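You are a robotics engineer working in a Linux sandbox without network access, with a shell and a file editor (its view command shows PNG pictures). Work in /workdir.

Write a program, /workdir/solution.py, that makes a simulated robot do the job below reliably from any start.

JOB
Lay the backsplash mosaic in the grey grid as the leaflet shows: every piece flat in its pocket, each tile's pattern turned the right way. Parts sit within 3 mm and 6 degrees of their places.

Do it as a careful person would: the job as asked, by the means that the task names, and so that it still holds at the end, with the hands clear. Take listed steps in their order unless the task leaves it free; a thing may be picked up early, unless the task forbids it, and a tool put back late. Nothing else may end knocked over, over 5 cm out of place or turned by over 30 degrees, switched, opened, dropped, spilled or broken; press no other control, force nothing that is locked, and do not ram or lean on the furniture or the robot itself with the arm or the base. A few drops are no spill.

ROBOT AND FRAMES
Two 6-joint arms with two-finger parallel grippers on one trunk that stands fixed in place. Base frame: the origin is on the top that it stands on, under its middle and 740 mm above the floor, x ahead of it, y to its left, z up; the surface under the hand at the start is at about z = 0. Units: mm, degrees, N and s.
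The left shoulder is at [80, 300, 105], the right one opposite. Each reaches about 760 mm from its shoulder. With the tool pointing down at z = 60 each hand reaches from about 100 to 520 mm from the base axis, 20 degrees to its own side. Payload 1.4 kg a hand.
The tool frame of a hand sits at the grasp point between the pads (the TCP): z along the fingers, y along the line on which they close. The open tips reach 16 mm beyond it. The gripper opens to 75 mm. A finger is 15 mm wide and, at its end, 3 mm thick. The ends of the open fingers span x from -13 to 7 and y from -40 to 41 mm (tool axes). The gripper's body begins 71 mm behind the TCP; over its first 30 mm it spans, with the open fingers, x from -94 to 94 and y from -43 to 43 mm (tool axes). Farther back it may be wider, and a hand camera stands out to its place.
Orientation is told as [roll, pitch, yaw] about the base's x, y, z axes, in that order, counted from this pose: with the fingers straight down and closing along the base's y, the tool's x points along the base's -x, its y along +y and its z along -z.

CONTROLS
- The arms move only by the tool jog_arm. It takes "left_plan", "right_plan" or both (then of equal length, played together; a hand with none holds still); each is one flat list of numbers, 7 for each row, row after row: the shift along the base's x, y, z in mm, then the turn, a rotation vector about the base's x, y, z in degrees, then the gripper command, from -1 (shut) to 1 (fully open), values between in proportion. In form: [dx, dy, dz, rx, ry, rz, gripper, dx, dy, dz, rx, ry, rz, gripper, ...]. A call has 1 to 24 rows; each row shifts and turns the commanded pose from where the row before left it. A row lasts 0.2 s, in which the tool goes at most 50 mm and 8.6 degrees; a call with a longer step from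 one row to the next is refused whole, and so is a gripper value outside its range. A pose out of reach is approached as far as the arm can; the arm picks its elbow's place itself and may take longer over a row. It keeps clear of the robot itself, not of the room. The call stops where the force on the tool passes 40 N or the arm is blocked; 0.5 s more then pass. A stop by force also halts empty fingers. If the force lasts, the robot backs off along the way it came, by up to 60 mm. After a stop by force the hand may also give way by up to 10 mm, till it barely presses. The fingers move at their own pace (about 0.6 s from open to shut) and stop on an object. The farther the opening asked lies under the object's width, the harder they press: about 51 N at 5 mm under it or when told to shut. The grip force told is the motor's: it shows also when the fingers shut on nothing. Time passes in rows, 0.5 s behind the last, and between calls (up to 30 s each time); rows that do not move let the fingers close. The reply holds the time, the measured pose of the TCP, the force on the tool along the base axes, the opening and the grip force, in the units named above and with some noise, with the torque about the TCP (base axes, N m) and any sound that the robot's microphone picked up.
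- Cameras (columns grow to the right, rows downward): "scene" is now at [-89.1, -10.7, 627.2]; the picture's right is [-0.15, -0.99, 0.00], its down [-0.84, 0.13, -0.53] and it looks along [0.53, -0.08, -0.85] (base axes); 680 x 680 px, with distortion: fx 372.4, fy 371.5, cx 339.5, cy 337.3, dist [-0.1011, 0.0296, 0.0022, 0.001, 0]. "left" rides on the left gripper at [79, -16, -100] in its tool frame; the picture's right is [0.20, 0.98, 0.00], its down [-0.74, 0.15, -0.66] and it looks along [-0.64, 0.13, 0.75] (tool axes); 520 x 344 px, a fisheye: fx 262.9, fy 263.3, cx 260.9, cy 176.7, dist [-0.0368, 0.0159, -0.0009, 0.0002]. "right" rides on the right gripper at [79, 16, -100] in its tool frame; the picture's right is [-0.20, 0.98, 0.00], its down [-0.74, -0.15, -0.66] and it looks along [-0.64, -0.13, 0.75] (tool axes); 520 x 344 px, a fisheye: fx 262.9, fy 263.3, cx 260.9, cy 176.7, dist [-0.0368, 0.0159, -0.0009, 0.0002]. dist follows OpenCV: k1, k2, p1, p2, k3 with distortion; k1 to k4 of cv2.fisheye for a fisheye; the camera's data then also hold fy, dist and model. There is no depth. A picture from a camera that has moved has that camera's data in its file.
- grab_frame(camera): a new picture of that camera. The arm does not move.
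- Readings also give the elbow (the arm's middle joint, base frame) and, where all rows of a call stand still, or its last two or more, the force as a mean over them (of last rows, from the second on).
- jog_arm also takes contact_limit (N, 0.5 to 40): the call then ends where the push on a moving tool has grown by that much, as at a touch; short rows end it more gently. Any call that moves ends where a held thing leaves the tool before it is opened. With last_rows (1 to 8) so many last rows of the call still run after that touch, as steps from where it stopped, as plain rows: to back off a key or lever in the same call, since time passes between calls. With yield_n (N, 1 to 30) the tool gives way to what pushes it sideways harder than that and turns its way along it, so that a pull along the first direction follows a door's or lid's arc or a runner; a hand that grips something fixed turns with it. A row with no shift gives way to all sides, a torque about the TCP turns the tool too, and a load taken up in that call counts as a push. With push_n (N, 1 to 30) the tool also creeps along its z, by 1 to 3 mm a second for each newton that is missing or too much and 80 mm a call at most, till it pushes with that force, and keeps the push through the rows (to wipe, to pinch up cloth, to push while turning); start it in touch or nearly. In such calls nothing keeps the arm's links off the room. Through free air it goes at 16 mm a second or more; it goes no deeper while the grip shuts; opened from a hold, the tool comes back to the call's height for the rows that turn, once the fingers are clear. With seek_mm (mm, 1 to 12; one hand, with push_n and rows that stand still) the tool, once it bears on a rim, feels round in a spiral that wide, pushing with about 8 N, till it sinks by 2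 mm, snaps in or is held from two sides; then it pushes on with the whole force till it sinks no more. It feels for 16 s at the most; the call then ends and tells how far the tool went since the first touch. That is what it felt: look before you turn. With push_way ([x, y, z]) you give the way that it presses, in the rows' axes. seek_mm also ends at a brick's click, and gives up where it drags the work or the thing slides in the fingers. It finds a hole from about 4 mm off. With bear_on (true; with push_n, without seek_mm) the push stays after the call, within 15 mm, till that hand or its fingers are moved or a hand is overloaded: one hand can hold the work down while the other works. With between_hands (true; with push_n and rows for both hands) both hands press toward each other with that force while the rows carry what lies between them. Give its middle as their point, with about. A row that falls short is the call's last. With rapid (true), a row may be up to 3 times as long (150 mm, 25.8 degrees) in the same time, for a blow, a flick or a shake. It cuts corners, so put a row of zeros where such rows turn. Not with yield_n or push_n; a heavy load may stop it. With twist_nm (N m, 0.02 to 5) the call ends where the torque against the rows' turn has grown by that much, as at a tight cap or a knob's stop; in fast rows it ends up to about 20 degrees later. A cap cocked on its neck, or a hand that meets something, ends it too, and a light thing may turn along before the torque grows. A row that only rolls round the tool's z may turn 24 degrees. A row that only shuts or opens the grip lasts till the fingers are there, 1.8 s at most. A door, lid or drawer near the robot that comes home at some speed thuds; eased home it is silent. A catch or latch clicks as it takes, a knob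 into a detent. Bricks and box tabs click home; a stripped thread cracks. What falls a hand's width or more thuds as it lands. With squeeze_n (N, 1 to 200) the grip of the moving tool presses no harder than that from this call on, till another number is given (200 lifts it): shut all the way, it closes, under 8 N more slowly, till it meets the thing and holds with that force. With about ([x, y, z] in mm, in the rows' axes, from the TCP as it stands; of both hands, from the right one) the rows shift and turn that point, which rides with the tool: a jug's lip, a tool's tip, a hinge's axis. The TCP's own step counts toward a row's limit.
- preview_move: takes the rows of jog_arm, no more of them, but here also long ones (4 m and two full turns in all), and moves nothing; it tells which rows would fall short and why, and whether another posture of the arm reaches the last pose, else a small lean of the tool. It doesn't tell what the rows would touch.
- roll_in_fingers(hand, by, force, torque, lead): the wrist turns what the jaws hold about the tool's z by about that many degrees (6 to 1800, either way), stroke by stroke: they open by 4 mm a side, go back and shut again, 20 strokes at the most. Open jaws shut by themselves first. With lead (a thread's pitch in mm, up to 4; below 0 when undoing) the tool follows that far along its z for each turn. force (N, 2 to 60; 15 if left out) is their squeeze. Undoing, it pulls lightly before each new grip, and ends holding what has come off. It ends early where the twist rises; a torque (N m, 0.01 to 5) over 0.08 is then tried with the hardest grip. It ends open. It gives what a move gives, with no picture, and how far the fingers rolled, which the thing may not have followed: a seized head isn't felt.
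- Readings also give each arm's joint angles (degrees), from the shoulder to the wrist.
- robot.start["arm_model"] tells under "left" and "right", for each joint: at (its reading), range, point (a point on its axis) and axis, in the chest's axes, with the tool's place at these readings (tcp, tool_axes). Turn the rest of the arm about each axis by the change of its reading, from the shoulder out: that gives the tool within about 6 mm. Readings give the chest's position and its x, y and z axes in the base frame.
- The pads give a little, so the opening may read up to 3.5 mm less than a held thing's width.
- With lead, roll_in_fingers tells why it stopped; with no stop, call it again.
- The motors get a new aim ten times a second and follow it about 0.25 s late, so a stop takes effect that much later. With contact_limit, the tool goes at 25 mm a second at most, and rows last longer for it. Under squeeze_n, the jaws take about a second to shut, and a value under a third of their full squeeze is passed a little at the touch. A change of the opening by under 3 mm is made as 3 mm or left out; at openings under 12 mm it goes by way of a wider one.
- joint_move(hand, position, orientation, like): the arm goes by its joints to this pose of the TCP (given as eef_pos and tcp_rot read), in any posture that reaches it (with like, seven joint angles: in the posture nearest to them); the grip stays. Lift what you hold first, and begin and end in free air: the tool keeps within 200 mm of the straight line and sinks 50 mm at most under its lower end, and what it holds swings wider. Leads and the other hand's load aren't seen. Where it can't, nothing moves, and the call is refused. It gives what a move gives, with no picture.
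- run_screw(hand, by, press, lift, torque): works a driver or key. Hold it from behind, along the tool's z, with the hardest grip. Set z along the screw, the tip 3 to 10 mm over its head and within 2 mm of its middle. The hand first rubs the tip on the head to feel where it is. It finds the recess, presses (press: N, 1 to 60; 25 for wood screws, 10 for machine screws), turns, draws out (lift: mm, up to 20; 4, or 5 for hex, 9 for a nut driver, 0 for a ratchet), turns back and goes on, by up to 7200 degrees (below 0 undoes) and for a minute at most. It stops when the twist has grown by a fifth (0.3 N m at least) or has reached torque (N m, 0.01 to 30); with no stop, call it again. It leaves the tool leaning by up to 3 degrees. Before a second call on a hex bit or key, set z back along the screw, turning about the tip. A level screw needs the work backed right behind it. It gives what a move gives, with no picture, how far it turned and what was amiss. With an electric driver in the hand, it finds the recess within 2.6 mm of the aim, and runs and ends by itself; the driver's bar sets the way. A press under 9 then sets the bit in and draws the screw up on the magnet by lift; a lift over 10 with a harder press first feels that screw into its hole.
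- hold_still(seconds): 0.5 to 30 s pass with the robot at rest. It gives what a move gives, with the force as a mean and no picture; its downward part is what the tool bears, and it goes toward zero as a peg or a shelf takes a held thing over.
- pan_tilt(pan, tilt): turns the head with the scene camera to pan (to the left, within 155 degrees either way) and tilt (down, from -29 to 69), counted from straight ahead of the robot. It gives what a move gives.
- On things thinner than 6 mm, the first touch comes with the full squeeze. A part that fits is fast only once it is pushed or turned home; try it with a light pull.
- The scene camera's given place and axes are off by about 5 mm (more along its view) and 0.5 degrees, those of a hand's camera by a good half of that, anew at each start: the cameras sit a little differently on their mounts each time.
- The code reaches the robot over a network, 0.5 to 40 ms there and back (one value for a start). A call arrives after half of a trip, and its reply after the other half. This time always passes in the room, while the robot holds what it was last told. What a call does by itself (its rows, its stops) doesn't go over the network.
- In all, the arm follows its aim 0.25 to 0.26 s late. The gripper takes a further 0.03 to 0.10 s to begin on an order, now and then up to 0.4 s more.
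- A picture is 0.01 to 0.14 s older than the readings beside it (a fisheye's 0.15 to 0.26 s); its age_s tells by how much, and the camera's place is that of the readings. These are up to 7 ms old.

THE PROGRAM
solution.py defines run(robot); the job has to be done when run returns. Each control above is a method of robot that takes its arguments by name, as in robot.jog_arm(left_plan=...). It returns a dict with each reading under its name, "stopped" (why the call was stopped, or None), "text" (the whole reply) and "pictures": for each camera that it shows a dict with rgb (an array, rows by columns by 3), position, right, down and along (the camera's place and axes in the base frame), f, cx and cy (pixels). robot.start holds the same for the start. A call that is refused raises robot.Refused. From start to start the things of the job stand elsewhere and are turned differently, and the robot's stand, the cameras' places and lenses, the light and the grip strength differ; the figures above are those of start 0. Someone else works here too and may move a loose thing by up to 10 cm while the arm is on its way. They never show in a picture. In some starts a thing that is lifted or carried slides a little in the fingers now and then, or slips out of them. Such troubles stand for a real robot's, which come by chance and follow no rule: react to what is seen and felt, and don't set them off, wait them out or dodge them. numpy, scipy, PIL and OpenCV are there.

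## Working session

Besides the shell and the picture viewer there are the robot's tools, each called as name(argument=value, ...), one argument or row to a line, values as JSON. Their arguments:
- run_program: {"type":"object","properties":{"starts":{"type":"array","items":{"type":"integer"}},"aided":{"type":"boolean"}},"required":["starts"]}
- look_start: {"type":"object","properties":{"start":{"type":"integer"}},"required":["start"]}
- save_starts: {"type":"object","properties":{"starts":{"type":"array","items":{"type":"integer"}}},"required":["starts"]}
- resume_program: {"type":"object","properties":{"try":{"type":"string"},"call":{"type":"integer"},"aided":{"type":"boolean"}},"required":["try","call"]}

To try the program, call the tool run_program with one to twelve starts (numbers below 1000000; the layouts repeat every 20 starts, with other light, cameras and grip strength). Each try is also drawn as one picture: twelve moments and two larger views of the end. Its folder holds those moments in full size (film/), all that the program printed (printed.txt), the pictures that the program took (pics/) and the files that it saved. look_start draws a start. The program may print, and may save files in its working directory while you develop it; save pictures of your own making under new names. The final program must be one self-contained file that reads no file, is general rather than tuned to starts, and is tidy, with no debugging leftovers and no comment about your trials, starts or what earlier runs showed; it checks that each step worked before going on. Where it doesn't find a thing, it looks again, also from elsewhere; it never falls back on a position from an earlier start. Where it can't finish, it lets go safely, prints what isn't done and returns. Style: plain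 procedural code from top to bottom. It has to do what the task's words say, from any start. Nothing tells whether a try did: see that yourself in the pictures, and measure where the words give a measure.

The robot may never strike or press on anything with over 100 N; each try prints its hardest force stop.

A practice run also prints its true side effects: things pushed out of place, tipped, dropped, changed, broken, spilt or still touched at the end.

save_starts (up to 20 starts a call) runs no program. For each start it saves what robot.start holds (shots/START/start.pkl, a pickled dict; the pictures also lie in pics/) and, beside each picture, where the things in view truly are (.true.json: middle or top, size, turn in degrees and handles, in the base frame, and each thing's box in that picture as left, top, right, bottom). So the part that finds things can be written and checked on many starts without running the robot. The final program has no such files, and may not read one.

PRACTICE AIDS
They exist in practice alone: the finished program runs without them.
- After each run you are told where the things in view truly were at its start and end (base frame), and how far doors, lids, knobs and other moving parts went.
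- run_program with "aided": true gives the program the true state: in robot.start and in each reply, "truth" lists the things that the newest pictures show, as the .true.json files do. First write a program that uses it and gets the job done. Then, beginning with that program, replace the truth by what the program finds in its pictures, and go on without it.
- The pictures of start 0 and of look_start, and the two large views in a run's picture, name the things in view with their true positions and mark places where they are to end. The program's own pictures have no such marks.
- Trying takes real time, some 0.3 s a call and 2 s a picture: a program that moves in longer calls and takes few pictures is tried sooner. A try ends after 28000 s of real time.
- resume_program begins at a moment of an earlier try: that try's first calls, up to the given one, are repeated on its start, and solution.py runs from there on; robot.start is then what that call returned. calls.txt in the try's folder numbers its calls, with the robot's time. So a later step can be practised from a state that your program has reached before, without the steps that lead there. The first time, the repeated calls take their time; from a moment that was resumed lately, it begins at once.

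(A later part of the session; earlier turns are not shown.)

```bash
cd /workdir && sed -n 330,760p solution.py
```

```text
    return (np.log(np.maximum(colours, 0) + 15) @ mix.T).astype(np.float32)


def strip_faults(view, kind, pose):
    """In how many ways this isn't such a strip: it is whiter than either side, and goes on as far as its kind does."""
    along = np.r_[8:70:12, SIZE['long'][0] / 2 - np.array([12, 9, 6])]
    rows = [[(side * x, y, 0) for x in along] for y in (0, -24, 24) for side in (-1, 1)]
    pixels = project(view, apply(pose, rows))
    middle, left, right = tones(sample(view['image'], pixels))[..., 2].reshape(3, 2, -1)
    clear = sample(view['clear'], pixels, cv2.INTER_NEAREST).reshape(3, 2, -1) > 0
    goes_on = np.median(middle[:, -3:], 1) < np.median(middle[:, :-3]) + 0.08
    whiter = (np.minimum(left, right) > middle + 0.04)[clear.all(0)]
    wrong_ends = np.where(clear[0, :, -3:].all(1), goes_on != (kind == 'long'), 0.2).sum()
    return wrong_ends + (whiter.sum() < 0.4 * len(whiter))


def strip_brightness(view, kind, pose):
    """By how much a strip's top is brighter than what lies beside it."""
    rows = [[(x, y, 0) for x in np.linspace(-0.45, 0.45, 20) * SIZE[kind][0]] for y in (0, -24, 24)]
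    pixels = project(view, apply(pose, rows))
    brightness = tones(sample(view['image'], pixels))[..., 0]
    clear = sample(view['clear'], pixels, cv2.INTER_NEAREST) > 0
    top, beside = brightness[0][clear[0]], brightness[1:][clear[1:]]
    return np.median(top) - np.median(beside) if len(top) and len(beside) else 0


def slid_to_end(view, kind, pose, doubt):
    """A strip's pose slid along itself, by not much more than the doubt, until its near end fits the picture.

    The brightness falls in two steps there: from the top to the end face, and from that to the dark grid.
    """
    side, slides, fit = np.sign(apply(inverse(pose), view['pose'][:3, 3])[0]), np.arange(-12, 12, 0.2), 0
    for z, weight in ((-0.4, 1), (-13.5, 2)):
        rows = [[(side * (SIZE[kind][0] / 2 - 0.2 + slide), y, z) for slide in slides] for y in range(-4, 5, 2)]
        pixels = project(view, apply(pose, rows))
        fall = -gaussian_filter1d(tones(sample(view['image'], pixels))[..., 0].mean(0), 2, order=1)
        fit = fit + weight * np.maximum(fall, 0) ** 0.7 * (pixels[..., 1].min(0) > 5)
    return pose @ pose_of((side * slides[np.argmax(fit * np.exp(-0.5 * (slides / doubt) ** 2))], 0, 0))


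def search(view, kind, centre, radius):
    """Level poses near the centre at which the picture looks like a thing of this kind: (score, pose), best first."""
    size = 2 * np.array(GRID_OUTSIDE) if kind == 'grid' else SIZE[kind][:2]
    length, eye = np.hypot(*size), view['pose'][:3, 3]
    step = 1.5 if kind in CORNERS else 2 if kind in TILES else 3 if kind in STRIPS else 5
    margin, reach = 5 if kind in CORNERS else 4, int(radius / step)
    half = int((length / 2 + 15) / step) + margin

    def plane(n):
        return np.asarray(centre) + step * np.moveaxis(np.mgrid[-n:n + 1, -n:n + 1, 0:1], 0, -1)[:, :, 0]

    def spectrum(a):
        return rfft2(a.astype(np.float32), shape, axes=(0, 1))

    def sums(spectra):
        return irfft2(spectra, shape, axes=(0, 1))[:2 * reach + 1, :2 * reach + 1]

    pixels = project(view, plane(half + reach))
    shape = (next_fast_len(len(pixels), True),) * 2
    blur = max(0.3, 0.4 * step * view['f'] / np.linalg.norm(eye - centre))
    image = tones(sample(cv2.GaussianBlur(view['image'], None, blur), pixels))
    clear = sample(view['clear'], pixels, cv2.INTER_NEAREST)
    f_clear, f_image = spectrum(clear), spectrum(clear[..., None] * image)
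    f_square = spectrum(clear * (image ** 2).sum(2))
    rays = unit(plane(half) - eye).reshape(-1, 3)
    yaws = np.arange(0, SYMMETRY[kind], 15 if length < 100 else 3) - 90
    scores = []
    for yaw in yaws:
        who, colour, _ = trace(eye, rays, [dict(kind=kind, pose=level_pose(centre, yaw))])
        body = (who == 0).astype(np.uint8).reshape(2 * half + 1, -1)
        weight = body + cv2.dilate(body, disc(margin))
        model = tones(cv2.GaussianBlur(colour.reshape(*body.shape, 3), None, 0.6))
        f_weight, f_model = spectrum(weight).conj(), spectrum(weight[..., None] * model).conj()
        count = np.maximum(sums(f_clear * f_weight), 1)
        seen, expected = sums(f_image * f_weight[..., None]), sums(f_clear[..., None] * f_model)
        both = sums((f_image * f_model).sum(2)) - (seen * expected).sum(2) / count
        in_image = sums(f_square * f_weight) - (seen ** 2).sum(2) / count
        in_model = sums(f_clear * spectrum(weight * (model ** 2).sum(2)).conj()) - (expected ** 2).sum(2) / count
        in_model = np.maximum(in_model, 0.1)
        scale = np.sqrt(np.maximum(in_image, 0.15 * in_model) * in_model)
        scores.append(both / scale * np.clip(count / weight.sum() / 0.3 - 1, 0, 1))
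    best, turn = np.max(scores, 0).astype(np.float32), yaws[np.argmax(scores, 0)]
    peaks = np.argwhere((best >= cv2.dilate(best, disc(3))) & (best > 0.35))
    found = [(float(best[i, j]), level_pose(plane(reach)[i, j], turn[i, j])) for i, j in peaks]
    if kind in STRIPS:
        found = [(score - 0.25 * strip_faults(view, kind, pose), pose) for score, pose in found]
    return sorted(found, key=lambda match: -match[0])[:6]


def edge_pixels(view, points, ways, across):
    """Pixels of edge samples, and the edges' normals in the picture on the side of 'across'."""
    pixels = project(view, points)
    tangent = unit(project(view, points + 0.2 * ways) - pixels)
    normal = np.c_[-tangent[:, 1], tangent[:, 0]]
    return pixels, normal * np.sign(((project(view, points + 0.2 * across) - pixels) * normal).sum(1))[:, None]


def edge_samples(eye, thing):
    """A thing's edge samples in the base frame: point, direction, depth in its box, trust, and whether it's a rib."""
    samples, axes = outline(thing['kind']), thing['pose'][:3, :3].T
    points, ways, bulge = apply(thing['pose'], samples[:, :3]), samples[:, 3:6] @ axes, samples[:, 6:9] @ axes
    # A rounded edge is seen where the rays graze it, or else as a crease along its middle.
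    across, radius = unit(np.cross(points - eye, ways)), np.linalg.norm(bulge, axis=1)
    sideways, forward = (across * bulge).sum(1), (np.cross(across, ways) * bulge).sum(1)
    angle = np.degrees(np.arctan2(np.abs(sideways), forward)) * (radius > 0)
    points = points + np.where(angle[:, None] < 45, bulge, across * (np.sign(sideways) * radius)[:, None])
    depth = 0.45 * radius + np.linalg.norm(STRIP_RIM) * (thing['kind'] in STRIPS)
    # A face that is seen very obliquely mirrors the background, so its far edge doesn't show.
    return np.c_[points, ways, depth, samples[:, 9:]][angle < 120]


def visible_edges(view, things, chosen):
    """The edge samples of the chosen things that show in the picture and can't be mistaken for their neighbours."""
    eye = view['pose'][:3, 3]
    parts = [edge_samples(eye, things[index]) for index in chosen]
    samples = np.c_[np.vstack(parts), np.repeat(chosen, [len(part) for part in parts])]
    samples = samples[sample(view['clear'], project(view, samples[None, :, :3]), cv2.INTER_NEAREST)[0] > 0]
    if len(samples) == 0:
        return dict(points=samples)
    points, ways, (depth, trust, rib, owner) = samples[:, :3], samples[:, 3:6], samples[:, 6:].T
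    rays, distance = unit(points - eye), np.linalg.norm(points - eye, axis=1)
    across = np.cross(rays, ways)
    steps = np.array([-5, -2.5, -0.15, 0, 0.15, 2.5, 5])[:, None]
    fan = unit(rays + (steps / view['f'] + np.sign(steps) * depth / distance)[..., None] * unit(across))
    who, colour, far = (a.reshape(7, len(rays), *a.shape[1:]) for a in trace(eye, fan.reshape(-1, 3), things))
    # Beside a piece, the grid's floor lies in shadow.
    colour[(who == 0) & (owner > 0) & (eye[2] + far * fan[..., 2] < RIM - 0.5)] *= 0.5
    change, beside = colour[4] - colour[2], np.diff(colour, axis=0)[[0, 1, 4, 5]]
    contrast = np.linalg.norm(change, axis=1)
    distinct = ((np.linalg.norm(beside[1:3], axis=2) < 0.5 * contrast).all(0)
                & ((beside * change).sum(2) < 0.6 * contrast ** 2).all(0) & (contrast > 40))
    shows = (far[3] > distance - 4) & (who[[2, 4]] == owner).any(0) & (np.linalg.norm(across, axis=1) > 0.25)
    keep = shows & np.where(rib, (who[1:6] == owner).all(0) & (across[:, 2] < 0.25 * rays[:, 2]), distinct)
    pixels, normal = edge_pixels(view, points[keep], ways[keep], unit(across[keep]))
    trust = trust * np.where((owner > 0) & (len(chosen) > 1), 0.3, 1)
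    return dict(points=points[keep], pixels=pixels, normal=normal, trust=trust[keep], rib=rib[keep] > 0,
                before=colour[2][keep], after=colour[4][keep], inner=(who[2] == who[4])[keep])


def measure_edges(view, edges, reach):
    """How far along its normal each edge lies from where it is expected, in pixels, and how strong it is."""
    def slope(profile):
        return (profile[:, 4:] + profile[:, 3:-1] - profile[:, 1:-3] - profile[:, :-4]) / 2

    steps, normal = np.arange(-reach - 2, reach + 2.1, 0.5), edges['normal']
    pixels = edges['pixels'][:, None] + steps[:, None] * normal[:, None]
    tangent = np.c_[-normal[:, 1], normal[:, 0]][:, None]
    profile = np.mean([sample(view['image'], pixels + t * tangent, cv2.INTER_CUBIC) for t in (-1.2, 0, 1.2)], 0)
    profile, steps, rows = np.maximum(profile, 0), steps[2:-2], np.arange(len(normal))
    before, after = edges['before'], edges['after']
    change = unit(after) - unit(before)
    same_hue = np.linalg.norm(change, axis=1) < 0.16
    plain = same_hue | (np.maximum(before[:, 2], after[:, 2]) > 200)
    change[plain] = (after - before)[plain] * (0.6, 0.8, 1)
    # A rib's flank shows as a dark line, which is a rising edge of the profile's slope.
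    rib = edges['rib']
    profile[rib], change[rib] = np.maximum(128 + 5 * gaussian_filter1d(profile[rib], 2.5, axis=1, order=1), 0), 1
    score = (slope(profile) * unit(change)[:, None]).sum(2)
    # Which of a thing's own faces is the brighter depends on the light.
    crease = same_hue & edges['inner'] & ~rib
    score[crease] = np.maximum(score[crease], -0.7 * score[crease])
    middle = score[:, 2:-2]
    peaks = np.where((middle >= score[:, 1:-3]) & (middle > score[:, 3:-1]) & (middle > 3), middle, 0)
    at = np.argmax(peaks * np.exp(-0.5 * (steps[2:-2] / (reach + 0.5)) ** 2), axis=1)
    strength = peaks[rows, at]

    # Blur acts on the light itself, so the exact place is taken with the gamma undone.
    light = slope((profile / 255) ** 2.2)
    light = (light * unit(light[rows, at + 2])[:, None]).sum(2)
    at = at + 1 + np.argmax([light[rows, at + k] for k in (1, 2, 3)], axis=0)
    a, b, c = light[rows, at - 1], light[rows, at], light[rows, at + 1]
    return steps[at] + np.clip(0.25 * (a - c) / np.minimum(a - 2 * b + c, -1e-9), -0.75, 0.75), strength


def edge_equations(view, edges, reach, pivot):
    """For each edge sample: how it moves with a motion about the pivot, its offset, strength and trust."""
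    points = edges['points']
    if len(points) == 0:
        return np.zeros((0, 9))
    moved = project(view, points + 0.1 * np.eye(3)[:, None]) - edges['pixels']
    gradient = (moved * edges['normal']).sum(2).T / 0.1
    offset, strength = measure_edges(view, edges, reach)
    return np.c_[gradient, np.radians(np.cross(points - pivot, gradient)), offset, strength, edges['trust']]


def align(views, edges_after, pivot, covariance, reaches, start=np.zeros(6)):
    """The motion about the pivot that brings a model's edges onto those of the pictures.

    edges_after(view, motion) gives the model's edge samples; the covariance tells how far it may be expected to move.
    Gives the motion, its remaining covariance and the number and share of the edges that were found, or None.
    """
    x, prior = np.array(start, float), np.linalg.inv(covariance)
    for reach in reaches:
        edges = [edges_after(view, motion_about(pivot, x)) for view in views]
        table = np.vstack([edge_equations(*seen, reach, pivot + x[:3]) for seen in zip(views, edges)])
        if len(table) < 6:
            return None
        design, (offset, strength, trust) = table[:, :6], table[:, 6:].T
        # Neighbouring samples share their errors, hence the large variance of a single one.
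        certainty = trust / (0.8 ** 2 + (10 / (strength + 1e-3)) ** 2)
        # From afar, only the clearest edges can be told from their neighbours.
        certainty *= trust == 1 if reach > 6 else 1
        change = np.zeros(6)
        for width in np.geomspace(reach, max(0.6, reach / 4), 5):
            weight = certainty / (1 + ((offset - design @ change) / width) ** 2) ** 2
            information = design.T @ (design * weight[:, None]) + prior
            change = np.linalg.solve(information, design.T @ (weight * offset) - prior @ x)
        x = x + change
    found = (np.abs(offset - design @ change) < 1) & (strength > 0)
    return dict(motion=motion_about(pivot, x), covariance=np.linalg.inv(information), count=int(found.sum()),
                share=np.average(found, weights=trust))


def align_things(views, things, chosen, pivot, covariance, reaches, start=np.zeros(6)):
    """Align the chosen things as one rigid group, while the others only hide and back them."""
    def edges_after(view, motion):
        moved = [dict(t, pose=motion @ t['pose']) if i in chosen else t for i, t in enumerate(things)]
        return visible_edges(view, moved, chosen)

    return align(views, edges_after, pivot, covariance, reaches, start)


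def corner_scores(views, kind, turns, places):
    """How well a corner piece fits the pictures at each of these poses: about 1 where it lies, and below 0.5 elsewhere.

    Its glossy faces mirror their surroundings, so all that is asked is that they are smooth and end at their borders.
    """
    (rows, normals), total, weights = probes(kind), 0, 2 * len(views)
    normals, borders = normals @ turns.transpose(0, 2, 1), rows[:, 0, 1] @ turns.transpose(0, 2, 1) + places[:, None]
    for view in views:
        facing = (normals * unit(view['pose'][:3, 3] - borders)).sum(2)
        weight = np.clip((facing - 0.15) / 0.35, 0, 1) * (0.3 + 0.7 * np.maximum(normals[..., 2], 0) ** 2)
        guess, border = np.nonzero(weight)
        pixels = project(view, rows[border].reshape(-1, 15, 3) @ turns[guess].transpose(0, 2, 1) + places[guess, None])
        weight = weight[guess, border] * sample(view['clear'], pixels, cv2.INTER_NEAREST).all(1)
        profile = sample(view['tones'], pixels).reshape(-1, 5, 3, 3).mean(2)
        change = np.diff(profile, axis=1) * np.outer((1.25, 1, 1, 1), (27, 10, 14))
        # The rounded rim is mostly brighter than the face.
        change[:, 0, 0] *= np.where(change[:, 0, 0] > 0, 0.6, 1)
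        busy = 1 - 1 / (1 + (change ** 2).sum(2))
        total = total + np.bincount(guess, weight * (busy[:, 0] - busy[:, 2:].mean(1)), len(places))
        weights = weights + np.bincount(guess, weight, len(places))
    return 2.7 * total / weights


def align_corner(views, things, kind, pose, covariance):
    """The pose near this one at which a corner piece fits best, and its score, by a random search that narrows down."""
    random, root, half = np.random.default_rng(0), np.linalg.cholesky(covariance), np.array(SIZE[kind]) / 2
    views = [dict(view, tones=cv2.GaussianBlur(tones(view['image']), None, 0.85)) for view in views]
    # Only on the grid is the height of the ground known well enough to keep the piece above it.
    ground = heights_under(apply(pose, footprint(kind)), things).min()
    ground = ground - 0.2 if ground > BOARD else -np.inf
    stride = np.minimum(0.5, np.array([1.2, 1.2, 1.2, 6, 6, 5]) / np.sqrt(np.diag(covariance)))
    kept, scores = np.zeros((0, 6)), []
    tries = random.normal(size=(600, 6)) @ root.T * np.linspace(0, 1.2, 600)[:, None]
    for step in range(11):
        turns = Rotation.from_rotvec(tries[:, 3:], degrees=True).as_matrix() @ pose[:3, :3]
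        height = turns[:, 2, 2] * half[2] + np.abs(turns[:, 2]) @ (half - CORNER_ROUNDING) + CORNER_ROUNDING
        tries[:, 2] = np.maximum(tries[:, 2], ground + height - pose[2, 3])
        unlikely = 0.005 * (np.linalg.solve(root, tries.T) ** 2).sum(0)
        scores = np.r_[scores, corner_scores(views, kind, turns, pose[:3, 3] + tries[:, :3]) - unlikely]
        best = np.argsort(-scores)[:int(3 + 30 * 0.7 ** step)]
        kept, scores = np.vstack([kept, tries])[best], scores[best]
        tries = random.choice(kept, 200) + random.normal(size=(200, 6)) @ root.T * stride * 0.76 ** step
    return motion_about(pose[:3, 3], kept[0]) @ pose, scores[0]


def whiteness(view, things):
    """Two maps of a hand's picture: what is white though none of these things is white there, and what isn't white."""
    rows, columns = np.indices(view['clear'].shape)[:, ::2, ::2]
    flat = np.dstack([(columns - view['cx']) / view['f'], (rows - view['cy']) / view['fy']])
    angles = np.linspace(0, 1.5, 60)
    angle = np.interp(np.linalg.norm(flat, axis=2), angles * np.polyval([*view['dist'][3::-1], 1], angles ** 2), angles)
    rays = np.dstack([unit(flat) * np.sin(angle)[..., None], np.cos(angle)]) @ view['pose'][:3, :3].T
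    who, colour, _ = trace(view['pose'][:3, 3], rays.reshape(-1, 3), things)
    who, colour = who.reshape(rows.shape), colour.reshape(rays.shape)
    # The light and the camera's colour cast show in how the known things differ from their own colours.
    seen = tones(cv2.GaussianBlur(view['image'], None, 0.8))
    ground = (view['clear'][::2, ::2] > 0) & (who != 1) & (rays[..., 2] < -0.4)
    off = seen - np.median((seen[::2, ::2] - tones(colour))[ground], axis=0) - tones(np.array(COLOUR['long']))
    off = (np.minimum(off, (0, np.inf, np.inf)) - (0, 0, 0.02)) / (0.35, 0.06, 0.07)
    white = np.clip(2.5 * np.exp(-0.5 * (off ** 2).sum(2)) - 0.5, 0, 1)
    known = (colour[..., 2] > 190) | np.isin(who, [i for i, thing in enumerate(things) if thing['kind'] in STRIPS])
    known = cv2.resize(cv2.dilate(known.astype(np.float32), disc(1)), white.shape[::-1])
    return (np.dstack([white * (1 - known), 1 - white]) * view['clear'][..., None]).astype(np.float32)


def strip_scores(views, kind, poses, count=50):
    """How much unexplained white a strip covers at each of these poses (x, y, z, pitch, yaw), less what isn't white."""
    along = ((np.arange(count) + 0.5) / count - 0.5) * SIZE[kind][0]
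    beyond = np.sign(along) * (SIZE[kind][0] / 2 + 12) + along / 4
    # Rows of points on the top, beyond the ends and on the sides: x, y, z, normal, and what either map counts for.
    rows = [(along, y, -0.3, (0, 0, 1), (0.25, -0.25)) for y in (-6, -2, 2, 6)]
    rows += [(beyond, 0, -3, (0, 0, 1), (-0.3, 0))]
    rows += [(along, 8 * side, z, (0, side, 0), (0.33, -0.05)) for side in (-1, 1) for z in (-4, -11)]
    turns = Rotation.from_euler('yz', poses[:, 3:], degrees=True).as_matrix().transpose(0, 2, 1)
    points = np.array([(x, row[1], row[2]) for row in rows for x in row[0]]) @ turns + poses[:, None, :3]
    normals, worth, total = np.array([row[3] for row in rows]) @ turns, np.array([row[4] for row in rows]), 0
    for view in views:
        # Each face counts by how much it hides of the ground.
        sight = view['pose'][:3, 3] - poses[:, :3]
        sight = sight / sight[:, 2:] * ((view['pose'][2, 3] - 30) / sight[:, 2:]) ** 2
        areas = np.clip((normals * sight[:, None]).sum(2), 0, [2] * 5 + [0.8] * 4)
        values = sample(view['white'], project(view, points)).reshape(len(poses), -1, count, 2).mean(2)
        total = total + ((values * worth).sum(2) * areas).sum(1)
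    return total / len(views)


def find_strip(views, things, kind, pose):
    """The pose at which a strip best explains the white in the pictures, by a random search that narrows down.

    Its score is about 1 on wood, 0.5 on the mosaic, and below 0.2 where no strip of this length lies.
    """
    def changed(poses, changes):
        shifts = Rotation.from_euler('yz', poses[:, 3:], degrees=True).apply(changes[:, :3])
        return np.clip(poses + np.c_[shifts, changes[:, 3:]], start - reach, start + reach)

    random, slides = np.random.default_rng(0), np.outer(np.linspace(-30, 30, 40), (1, 0, 0, 0, 0))
    start, reach = np.r_[pose[:2, 3], 33, 0, yaw_of(pose)], np.array([150, 150, 19, 20, 180])
    views = [dict(view, white=whiteness(view, things)) for view in views]
    changes = random.normal(size=(5000, 5)) * (60, 60, 7, 4, 50)
    changes[:, [0, 1, 4]] *= np.linspace(0, 1.2, 5000)[:, None] ** 0.7
    tries, kept, scores = changed(np.tile(start, (5000, 1)), changes), np.zeros((0, 5)), []
    for step in range(14):
        unlikely = 0.0004 * np.linalg.norm((tries - start)[:, :2], axis=1) + 0.003 * np.abs(tries[:, 3])
        rough = strip_scores(views, kind, tries) if step else strip_scores(views, kind, tries, 10) - 0.1
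        scores = np.r_[scores, rough - unlikely]
        best = np.argsort(-scores)[:int(2 + 40 * 0.7 ** step)]
        kept, scores = np.vstack([kept, tries])[best], scores[best]
        changes = np.vstack([slides * 0.85 ** step, random.normal(size=(200, 5)) * (14, 4, 4, 4, 4) * 0.78 ** step])
        tries = changed(random.choice(kept, len(changes)), changes)
    slid = changed(np.tile(kept[0], (len(slides), 1)), slides)
    covered = {other: strip_scores(views, other, slid).max() * SIZE[other][0] for other in STRIPS}
    pose = level_pose(kept[0, :3], kept[0, 4]) @ pose_of(turn=(0, kept[0, 3], 0))
    return pose, scores[0] * (covered[kind] > max(covered.values()) - 15)


def find_mount(view, nominal):
    """The camera's true pose on the hand, from the outline of the open fingers, or None."""
    view = dict(view, pose=nominal)
    parts = []
    for side in (-1, 1):
        for a, b, outward in FINGER_EDGES:
            a, b = (np.array([a, b]) + (0, OPEN / 2, 0)) * (1, side, 1)
            samples = line(a, b, 0.3 if a[2] - b[2] > 50 else 1)
            parts.append(np.c_[samples, np.tile((0, side * outward, 0), (len(samples), 1))])
        samples = line((6.02, side * OPEN / 2, 16), (6.02, side * (OPEN / 2 + 2.92), 16), margin=0.95)
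        parts.append(np.c_[samples, np.tile((0, 0, 1), (len(samples), 1))])
    samples = np.vstack(parts)
    never = np.zeros(len(samples), bool)

    def edges_after(view, motion):
        points = apply(motion, samples[:, :3])
        pixels, normal = edge_pixels(view, points, samples[:, 3:6], samples[:, 11:])
        return dict(points=points, pixels=pixels, normal=normal, trust=samples[:, 9], rib=never, inner=never,
                    before=np.full(points.shape, 40.0), after=np.full(points.shape, 210.0))

    fit = align([view], edges_after, nominal[:3, 3], spread(3, 3, 3, 0.2, 0.2, 0.2), (20, 14, 8, 5, 3, 2, 2))
    return inverse(fit['motion']) @ nominal if fit and fit['share'] > 0.6 else None


# ---------------------------------------------------------------- the arms

def make_arm(start, name):
    """An arm's state. Its errors are: 7 links by 6, sag and slack of 6 joints, and 6 that hold only locally."""
    model, chest = start['arm_model'][name], np.array(start['chest position'])
    home = pose_with_axes(chest + model['tcp'], model['tool_axes'])
    axes = unit(np.array(model['axis'])[JOINTS])
    sigmas = np.r_[8, 8, 8, 1.5, 1.5, 1.5, np.tile([2, 2, 2, 1.5, 1.5, 1.5], 6), [1] * 6, [0.06] * 6, [0] * 6]
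    arm = dict(name=name, side=1 if name == 'left' else -1, home=home, axes=axes,
               points=np.vstack([chest + np.array(model['point'])[JOINTS], home[:3, 3]]),
               at=np.array(model['at'])[JOINTS], limits=np.array(model['range'])[JOINTS],
               senses=np.sign([axes[0, 2], -axes[5] @ home[:3, 2]]), covariance=spread(*sigmas),
               play=np.zeros(6), bias=np.zeros(6), opening=OPEN, held=None, mount=None, parked=False, ready=False)
    arm['limits'][2, 0] += 12
    set_errors(arm, np.r_[np.zeros(48), [0.08] * 6, np.zeros(6)])
    take_readings(arm, start)
    arm['aim'], arm['q_seen'], arm['command'] = arm['q'], arm['q'], chain(arm, arm['q'])[0]
    return arm


def set_errors(arm, errors):
    links = errors[:42].reshape(7, 6) + np.outer(np.arange(7) == 6, errors[54:])
    arm['errors'], arm['links'] = errors, [motion_about(p, e) for p, e in zip(arm['points'], links)]


def chain(arm, q, links=(np.eye(4),) * 7):
    """The tool's pose at these joint angles, and how it changes with the joints and with the links' errors."""
    turns = Rotation.from_rotvec(arm['axes'] * np.radians(q - arm['at'])[:, None]).as_matrix()
    joints = np.tile(np.eye(4), (6, 1, 1))
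    joints[:, :3, :3] = turns
    joints[:, :3, 3] = arm['points'][:6] - np.einsum('kij,kj->ki', turns, arm['points'][:6])
    frames = [links[0]]
    for joint, link in zip(joints, links[1:]):
        frames.append(frames[-1] @ joint @ link)
    pose, frames = frames[-1] @ arm['home'], np.array(frames)
    axes = frames[:, :3, :3].transpose(0, 2, 1)
    levers = pose[:3, 3] - np.einsum('kij,kj->ki', frames[:, :3, :3], arm['points']) - frames[:, :3, 3]
    by_links = np.zeros((7, 6, 6))
    by_links[:, :3, :3] = by_links[:, 3:, 3:] = axes
    by_links[:, 3:, :3] = np.radians(np.cross(axes, levers[:, None]))
    by_joints = np.einsum('kij,ki->jk', by_links[:6, 3:], arm['axes'])
    return pose, by_joints, by_links.reshape(42, 6).T


def true_chain(arm, q, play=np.zeros(6)):
    """Like chain, for the arm as calibrated; the last part is how the pose changes with all the errors."""
    load, errors = chain(arm, q)[1][2] / 5, arm['errors']
    pose, by_joints, by_links = chain(arm, q + errors[42:48] * load - errors[48:54] * play, arm['links'])
    return pose, by_joints, np.c_[by_links, by_joints * load, -by_joints * play, by_links[:, 36:]]


def tool_pose(arm):
    return true_chain(arm, arm['q'], arm['play'])[0]


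def solve(arm, goal, q=None, model=true_chain):
    """The joint angles for a pose of the tool, or None."""
    if q is None:
        x, y = goal[:2, 3] - arm['points'][0, :2]
        bearing = np.degrees(np.arctan2(y, x))
        roll = wrapped(np.degrees(np.arctan2(-goal[0, 1], goal[1, 1])) - bearing)
        q = np.array([bearing * arm['senses'][0], 25, 80, 70, 90, roll * arm['senses'][1]])
    for _ in range(15):
        pose, by_joints, _ = model(arm, q)
        error = difference(goal, pose)
        if np.abs(error).max() < 0.01:
            return q
        step = np.linalg.solve(by_joints.T @ by_joints + 1e-4 * np.eye(6), by_joints.T @ error)
        q = q + step * min(1, 25 / np.abs(step).max())
    return None
```

```bash
cd /workdir && sed -n 760,1200p solution.py
```

```text
    return None


def nearest(arm, goal, q, limits):
    """Joint angles near q and within these limits for a pose of the tool. If there are none, its turn gives way."""
    weights = np.diag([1, 1, 1, 0.2, 0.2, 0.2])
    for _ in range(5):
        pose, by_joints, _ = true_chain(arm, q)
        wanted = np.r_[weights @ difference(goal, pose), np.zeros(6)]
        q = q + lsq_linear(np.vstack([weights @ by_joints, 0.05 * np.eye(6)]), wanted, limits.T - q, 'bvls').x
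    return q


def take_readings(arm, reply):
    """Note where the arm stands. The pose is told more finely than the joint angles, so they are taken from it."""
    name = arm['name']
    pose = pose_of(reply[name + '_eef_pos'])
    pose[:3, :3] = Rotation.from_euler('xyz', reply[name + '_tcp_rot'], degrees=True).as_matrix() @ DOWN
    coarse = np.array(reply[name + '_joint angles'])[JOINTS]
    fine = solve(arm, pose, coarse, chain)
    arm['q'], arm['gap'] = coarse if fine is None else fine, reply[name + '_finger_gap']


def rows_through(arm, aims):
    """The plan of a jog through these joint angles, and the pose that it leaves commanded.

    The robot rounds each row, so the rows are rounded here and the rest is carried over.
    """
    command, rows = arm['command'], []
    for q in aims:
        row = difference(chain(arm, q)[0], command).round(1)
        command = motion_about(command[:3, 3], row) @ command
        rows += [*map(float, row), float(2 * arm['opening'] / OPEN - 1)]
    return {arm['name'] + '_plan': rows}, command


def jog(job, arm, aims, rest):
    """Command these joint angles and rest for some rows. False if the arm was stopped or fell short."""
    steps = [arm['aim']]
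    for q in aims:
        row = difference(chain(arm, q)[0], chain(arm, steps[-1])[0])
        count = int(max(np.linalg.norm(row[:3]) / 30, np.linalg.norm(row[3:]) / 7)) + 1
        steps += list(np.linspace(steps[-1], q, count + 1)[1:])
    steps += [steps[-1]] * rest
    for first in range(1, len(steps), 24):
        part, before = steps[first:first + 24], arm['q']
        plan, command = rows_through(arm, part)
        try:
            reply = job['robot'].jog_arm(**plan)
        except job['robot'].Refused:
            return False
        take_readings(arm, reply)
        # A call that ends early leaves the arm commanded to where it stands.
        ended = reply['stopped'] or 'out of reach' in reply['text']
        arrived = not ended and np.abs(part[-1] - arm['q']).max() < 5
        # The slack in each joint lies to the side that the joint last came from.
        for q in part if arrived else ():
            follower = np.clip(before, q - 1.5 * LAG, q + 1.5 * LAG)
            arm['play'], before = np.clip(arm['play'] + (follower - before) / 0.1, -1, 1), follower
        arm['play'] = np.clip(arm['play'] + (arm['q'] - before) / 0.3, -1, 1)
        arm['aim'], arm['command'] = (arm['q'], chain(arm, arm['q'])[0]) if ended else (part[-1], command)
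        arm['parked'] = False
        if not arrived:
            break
    if arm['held']:
        arm['held']['pose'] = tool_pose(arm) @ inverse(arm['held']['grip'])
    return arrived


def anchor(job, arm):
    """Command the present aim outright. Jogs only add up, and each one that ends early leaves a little doubt."""
    pose = chain(arm, arm['aim'])[0]
    turn = Rotation.from_matrix(pose[:3, :3] @ DOWN).as_euler('xyz', degrees=True)
    try:
        reply = job['robot'].joint_move(hand=arm['name'], position=pose[:3, 3].tolist(), orientation=turn.tolist(),
                                        like=np.insert(arm['aim'], 2, 0).tolist())
    except job['robot'].Refused:
        return
    take_readings(arm, reply)
    arm['command'] = pose


def corners_of(kind):
    """A piece's four lower corners, in its own frame."""
    return np.array([(i / 2, j / 2, -1) for i in (-1, 1) for j in (-1, 1)]) * SIZE[kind]


def lowest(piece, tool):
    """The height of a held piece's lowest corner at this pose of the tool."""
    return apply(tool @ inverse(piece['grip']), corners_of(piece['kind']))[:, 2].min()


@lru_cache(64)
def hand_points(gap):
    """Points all over the fingers' slides, the gripper's body and the camera, in tool axes."""
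    parts = (np.array(FINGER_SLIDE) + (0, gap / 2, 0), np.array(HAND_BODY))
    return np.vstack([filled(np.vstack([part, part * (1, -1, 1)]), 7) for part in parts])


def intrusion(job, tool, gap):
    """How far the hand reaches into the room that is kept free before the leaflet and beside it."""
    if len(job['things']) < 2:
        return -np.inf
    depths = []
    for points, before, beside in ((hand_points(gap), 8, 10), (np.vstack(finger_hulls(gap)), 6, 6)):
        _, y, z = apply(inverse(job['things'][1]['pose']) @ tool, points).T
        depths.append(np.minimum(before - z, np.maximum(beside + LEAFLET[1] - np.abs(y), -40 - z)).max())
    return max(depths)


def headroom(job, points):
    """The least height of these points over whatever may lie about beyond the ends of the board."""
    if not job['things']:
        return points[:, 2].min() - CLUTTER
    beyond = np.abs(apply(inverse(job['things'][0]['pose']), points)[:, 1]) - BOARD_OUTSIDE[1]
    return np.min(points[:, 2] - np.minimum(3 * (beyond - 15), CLUTTER))


def foot_room(arm, tool):
    """How much room the camera and the gripper's flanks and slides have to spare from the arm's own foot."""
    parts = ((79, -16 * arm['side'], -100), (0, 42, -45), (0, -42, -45), (-100, 40, -60), (-100, -40, -60))
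    parts = apply(tool, parts) - np.r_[arm['points'][0, :2], 105]
    return np.linalg.norm(np.maximum(parts, (-np.inf, -np.inf, 0)), axis=1).min() - 95


def strain(job, arm, tool, gap):
    """How awkward a pose of the tool is for the arm: infinite if it is out of reach or the hand has no room."""
    if np.linalg.norm(tool[:2, 3] - arm['points'][0, :2]) > 620:
        return np.inf
    if headroom(job, apply(tool, np.vstack([hand_points(gap), *finger_hulls(gap)]))) < 0:
        return np.inf
    low = apply(tool, hand_points(gap))
    low = low[low[:, 2] < 50]
    if len(low) and np.min(low[:, 2] - heights_under(low, job['things'])) < 6:
        return np.inf
    crowding = intrusion(job, tool, gap)
    q = solve(arm, tool) if crowding < 6 else None
    if q is None:
        return np.inf
    room = np.minimum(q - arm['limits'][:, 0], arm['limits'][:, 1] - q)
    if room.min() < 3:
        return np.inf
    nearness = np.maximum([q[2] - 132, -foot_room(arm, tool), crowding + 12, crowding], 0) @ (0.3, 0.6, 0.3, 3)
    return np.sum((np.array([10, 10, 30, 6, 10, 10]) / room) ** 2) + nearness


def drawn_off(poses, needed, ways):
    """These poses shifted by at least what each needs, with more at either end so that the hand backs away first."""
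    rows, ways = np.arange(len(poses)), np.broadcast_to(ways, (len(poses), 3))
    backs = (np.clip(needed, 0, 150) - 8 * np.abs(rows - rows[:, None])).max(1)
    steps = [(0, back) for back in np.arange(0, backs[0], 10)] + list(enumerate(backs))
    steps += [(-1, back) for back in np.arange(0, backs[-1], 8)[::-1]]
    return [pose_of(back * ways[row]) @ poses[row] for row, back in steps]


def detour(job, arm, poses):
    """These poses led clear of the arm's foot, of the leaflet, and of what lies about beside the board."""
    points, held = np.vstack([hand_points(arm['opening']), *finger_hulls(arm['opening'])]), arm['held']
    if held:
        points = np.vstack([points, apply(inverse(held['grip']), corners_of(held['kind']))])
    rooms = np.array([foot_room(arm, pose) for pose in poses])
    outward = unit(np.array([pose[:3, 3] - arm['points'][0] for pose in poses]) * (1, 1, 0))
    poses = drawn_off(poses, 1.2 * (min(15, rooms[0], rooms[-1]) - rooms), outward)
    if job['things']:
        to_leaflet = inverse(job['things'][1]['pose'])
        needed = [min(120, 28 - 1.2 * apply(to_leaflet @ pose, points)[:, 2].min()) for pose in poses]
        poses = drawn_off(poses, needed, (-1, 0, 0))
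    return drawn_off(poses, [-headroom(job, apply(pose, points)) for pose in poses], (0, 0, 1))


def route(job, arm, goal):
    """Joint angles, row by row, that swing the tool round the arm's foot to the goal; None if there are none."""
    here, end, foot = tool_pose(arm), solve(arm, goal), np.r_[arm['points'][0, :2], 0]
    if end is None:
        return None
    swing = (end - arm['q'])[[0, 5]] @ arm['senses']
    rest = difference(pose_of(turn=(0, 0, -swing)) @ goal, here)[3:]
    polar = [np.array([np.arctan2(y, x), np.hypot(x, y), z]) for x, y, z in (here[:3, 3] - foot, goal[:3, 3] - foot)]
    span = max(np.linalg.norm(goal[:3, 3] - here[:3, 3]) / 20, (here[2, 3] - goal[2, 3]) / 8,
               (abs(swing) + np.linalg.norm(rest)) / 5.5)
    poses, path = [], [arm['q']]
    for share in np.linspace(0, 1, int(span + 2.7)):
        share -= 0.07 * np.sin(2 * np.pi * share)
        angle, radius, height = polar[0] + share * (polar[1] - polar[0])
        pose = pose_of(turn=(0, 0, share * swing)) @ pose_of(turn=share * rest) @ here
        pose[:3, 3] = foot + (radius * np.cos(angle), radius * np.sin(angle), height)
        poses.append(pose)
    if arm['held']:
        # A long piece would dip while the hand both swings and leans.
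        lows = [lowest(arm['held'], pose) for pose in poses]
        poses = [raised(pose, max(0, min(lows[0], lows[-1]) - low)) for pose, low in zip(poses, lows)]
    wide_move = np.linalg.norm((goal - here)[:2, 3]) > 30 or abs(swing) > 10
    if wide_move and min(here[2, 3], goal[2, 3]) > 58:
        poses = detour(job, arm, poses)
    limits = arm['limits'] + (1.5, -1.5)
    limits[2, 0] = max(limits[2, 0], min(35, arm['q'][2], end[2]))
    for pose in poses[1:-1]:
        path.append(nearest(arm, pose, path[-1], limits))
    return path[1:] + [np.clip(end, *limits.T)]


def move(job, arm, goal, opening=None, rest=0):
    """Take the tool to a pose, to within a millimetre or two."""
    arm['opening'] = arm['opening'] if opening is None else opening
    path = route(job, arm, goal)
    if path is None:
        return False
    last_leg = path[-1] - ([arm['q']] * 3 + path)[-4]
    lead = arm['bias'] * 0.5 + np.clip(last_leg / 0.3, -1, 1) * LAG
    return jog(job, arm, [q + lead for q in path], rest)


def settle(job, arm, goal, within):
    """Come down onto a pose close by; False if something is in the way.

    The joints always come from the same side, so that friction always costs the same.
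    """
    q = solve(arm, goal, arm['q'])
    if q is None:
        return False
    by_joints = chain(arm, q)[1]
    up = np.linalg.solve(by_joints, (0, 0, 4, 0, 0, 0))
    way = -np.sign(up)
    # The foot and the wrist come from opposite sides, so that the tool hardly strays sideways.
    way[[0, 4, 5]] = 1, -np.sign(by_joints[:3, 0] @ by_joints[:3, 4]), 1
    back = -way * np.maximum(np.abs(up), 2.5 * LAG + 0.25)
    amiss = 0
    for attempt in range(10):
        aim = q + way * (LAG + arm['errors'][48:54]) + arm['bias']
        if not jog(job, arm, [aim + share * back for share in (1, 1, 0.6, 0.25, 0)], 2):
            return False
        arm['play'] = way
        error = difference(goal, tool_pose(arm))
        amiss = amiss + 1 if error[2] < -2 or np.linalg.norm(error[:2]) > 4 else 0
        if amiss > 1 or error[2] < -5 or np.linalg.norm(error[:2]) > 6:
            jog(job, arm, [aim + back], 1)
            return False
        step = np.clip(np.linalg.solve(by_joints, error), -0.4, 0.4)
        arm['bias'] = np.clip(arm['bias'] + (0.5 if attempt else 0.4) * step, -1, 1)
        if np.abs(error / (1, 1, 1.8, 1.2, 1.2, 0.9)).max() < within * (1 + 0.08 * attempt):
            break
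    return True


def set_fingers(job, arm, opening):
    arm['opening'] = opening
    return jog(job, arm, [arm['aim']], 2)


def pointing_down(place, yaw, lean=0):
    """A pose of the tool. With a positive lean the fingers point to the camera's side."""
    pose = level_pose(place, yaw) @ pose_of(turn=(0, lean, 0))
    pose[:3, :3] = pose[:3, :3] @ DOWN
    return pose


def rise(job, arm, height):
    """Lift the tool straight up to at least this height."""
    here = tool_pose(arm)
    return here[2, 3] > height - 3 or move(job, arm, raised(here, height - here[2, 3]))


def park(job, arm):
    """Swing the arm out to its own side, clear of the work and of the head's view."""
    yaw = 110 * arm['side']
    place = apply(level_pose(arm['points'][0] * (1, 1, 0), yaw), (300, 0, CLUTTER + 35))
    for height in (100, 140):
        if not arm['parked']:
            rise(job, arm, height)
            arm['parked'] = move(job, arm, pointing_down(place, yaw, -20), OPEN)


def make_room(job, arm):
    for other in job['arms']:
        if other is not arm:
            park(job, other)


def take_picture(job, camera):
    reply = job['robot'].grab_frame(camera=camera)
    view = view_of(reply['pictures'][camera])
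    return view


def landmarks(job):
    """The indices of the grid and of the tiles and strips that lie in it."""
    return [0] + [i for i, thing in enumerate(job['things']) if thing.get('pocket') and thing['kind'] not in CORNERS]


def look(job, arm):
    """A picture of the hand's camera, after which the arm's calibration is renewed on what shows of the grid."""
    view = take_picture(job, arm['name'])
    mask_hand(view, arm['mount'], arm['gap'])
    view['located'] = recalibrate(job, arm, view, 0.65) or recalibrate(job, arm, view, 0.7, 3)
    if arm['held']:
        arm['held']['pose'] = tool_pose(arm) @ inverse(arm['held']['grip'])
    return view


def recalibrate(job, arm, view, needed, doubt=0):
    """One step of a Kalman filter on the arm's errors. Sets the view's pose; False if the grid wasn't made out."""
    kept = np.r_[np.ones(54), [0.9 * np.exp(-np.abs(arm['q'] - arm['q_seen']).max() / 8)] * 6]
    set_errors(arm, arm['errors'] * kept)
    local = np.r_[np.zeros(54), [0.7] * 3, [0.15] * 3]
    arm['covariance'] = arm['covariance'] * np.outer(kept, kept) + spread(*local * np.sqrt(1 - kept ** 2))
    arm['q_seen'], covariance = arm['q'], arm['covariance'] + spread(*2 * doubt * local)
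    pose, _, by_errors = true_chain(arm, arm['q'], arm['play'])
    view['pose'], expected = pose @ arm['mount'], by_errors @ covariance @ by_errors.T
    sigma = np.sqrt(np.diag(expected))
    reaches = [r for r in (40, 28, 18, 10) if r < 4 * sigma[:3].max() + 8 * sigma[3:].max()] + [6, 3, 2]
    best = None
    for x, y in ((0, 0), (1, 1), (1, -1), (-1, 1), (-1, -1)):
        start = 1.3 * sigma * (x, y, 0, 0, 0, 0)
        fit = align_things([view], job['things'], landmarks(job), pose[:3, 3], expected, reaches, start)
        if fit and fit['count'] > 70 and (not best or fit['share'] > best['share']):
            best = fit
        if not fit or fit['share'] > 0.85 or len(reaches) == 3:
            break
    if not best or best['share'] < needed:
        return False
    gain = covariance @ by_errors.T @ np.linalg.inv(expected)
    arm['covariance'] = covariance - gain @ (expected - best['covariance']) @ gain.T
    for _ in range(3):
        set_errors(arm, arm['errors'] + gain @ difference(inverse(best['motion']) @ pose, tool_pose(arm)))
    view['pose'] = tool_pose(arm) @ arm['mount']
    return True


def tour(job, arm, count):
    """Take the hand to so many places from which its camera sees the grid, and halt at each."""
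    grid, side = job['things'][0]['pose'], arm['side']
    stations = ((0, 20, 115, 0, -10), (-30, 70, 90, -45, -5), (20, 90, 95, -90, -15), (50, 40, 85, 10, -15),
                (-50, 0, 80, -20, 0), (-10, 60, 100, 40, -5), (0, 100, 110, -60, -20), (-40, 100, 100, 0, -10))
    make_room(job, arm)
    rise(job, arm, 75)
    for x, y, z, yaw, lean in stations:
        place = apply(grid, (x, side * y, 0)) * (1, 1, 0) + (0, 0, z)
        poses = [pointing_down(place + (0, side * out, 0), side * yaw, lean) for out in range(0, 151, 30)]
        poses = [pose for pose in poses if strain(job, arm, pose, OPEN) < 12]
        if poses and count and move(job, arm, poses[0], OPEN, 3):
            count -= 1
            yield


def calibrate(job, arm):
    """Look at the grid from several sides; find the camera's place on the hand and the arm's errors."""
    shots = [(take_picture(job, arm['name']), arm['q'], arm['play']) for _ in tour(job, arm, 6)]
    if len(shots) < 3:
        return False
    view, q, _ = shots[0]
    nominal = inverse(chain(arm, q)[0]) @ view['pose']
    steady = dict(view, image=np.median([shot[0]['image'] for shot in shots], axis=0))
    mounts = (find_mount(picture, nominal) for picture in [steady] + [shot[0] for shot in shots])
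    arm['mount'] = next((mount for mount in mounts if mount is not None), nominal)
    # A view that was matched wrongly makes the others fail, so each is tried as the first.
    trials = []
    for first in range(len(shots)):
        trial, left = dict(arm), shots[first:] + shots[:first]
        for shot in left * 2:
            view, trial['q'], trial['play'] = shot
            mask_hand(view, arm['mount'], OPEN)
            if any(shot is other for other in left) and recalibrate(job, trial, view, 0.8):
                left = [other for other in left if other is not shot]
        trials.append((len(left), first, trial))
        if not left:
            break
    unmatched, _, trial = min(trials)
    arm.update(trial, q=arm['q'], play=arm['play'])
    return len(shots) - unmatched >= 3


# ---------------------------------------------------------------- finding the things

def pieces(job):
    return job['things'][2:]


def upright(kind):
    return 'corner' if kind in CORNERS else kind


def loose(job, kind=None):
    return [piece for piece in pieces(job) if not piece['pocket'] and kind in (None, upright(piece['kind']))]


def others(job, piece):
    return [thing for thing in job['things'] if thing is not piece]


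def missing(job, kind):
    return sum(p['kind'] == kind for p in job['pockets']) - sum(upright(p['kind']) == kind for p in pieces(job))


def give_up_on(job, piece):
    """Forget a piece that isn't where it seemed to be, and distrust that place."""
    job['doubts'].append((upright(piece['kind']), piece['pose'][:2, 3]))
    job['things'] = others(job, piece)


def overlap(a, b):
    """The larger of the shares by which two pieces cover each other, seen from above."""
    def covered(one, other):
        points = apply(inverse(other['pose']) @ one['pose'], footprint(one['kind']))
        return np.mean((np.abs(points[:, :2]) < np.array(SIZE[other['kind']][:2]) / 2 + 3).all(1))

    return max(covered(a, b), covered(b, a))


def in_grid(job, piece):
    points = apply(inverse(job['things'][0]['pose']) @ piece['pose'], footprint(piece['kind']))
    return (np.abs(points[:, :2]) < GRID_OUTSIDE).all(1).any()


def ready_arms(job):
    return [arm for arm in job['arms'] if arm['ready']]


def head_views(job):
    """Pictures of the head's camera: first as it stood at the start, then turned to either side."""
    make_room(job, None)
    pan, tilt = job['robot'].start['head pan, tilt']
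    for turn in (0, -25, 25):
        job['robot'].pan_tilt(pan=pan + turn, tilt=tilt)
        job['robot'].hold_still(seconds=0.5)
        view = take_picture(job, 'scene')
        if job['things']:
            fit = align_things([view], job['things'], landmarks(job), view['pose'][:3, 3],
                               spread(6, 6, 6, 0.6, 0.6, 0.6), (8, 5, 3, 2))
            if fit and fit['share'] > 0.6:
                view['pose'] = inverse(fit['motion']) @ view['pose']
        yield view


def hand_views(job):
    """Pictures of the hands' cameras from all over the board."""
    for arm in ready_arms(job):
        make_room(job, arm)
        rise(job, arm, 120)
        for x, y in ((-90, 400), (90, 400), (90, 230), (-90, 230), (-90, 50), (90, 50)):
            place = apply(job['things'][0]['pose'], (x, y * arm['side'], 120 - FLOOR))
            poses = [pointing_down(place, yaw, -20) for yaw in range(-90, 91, 30)]
```

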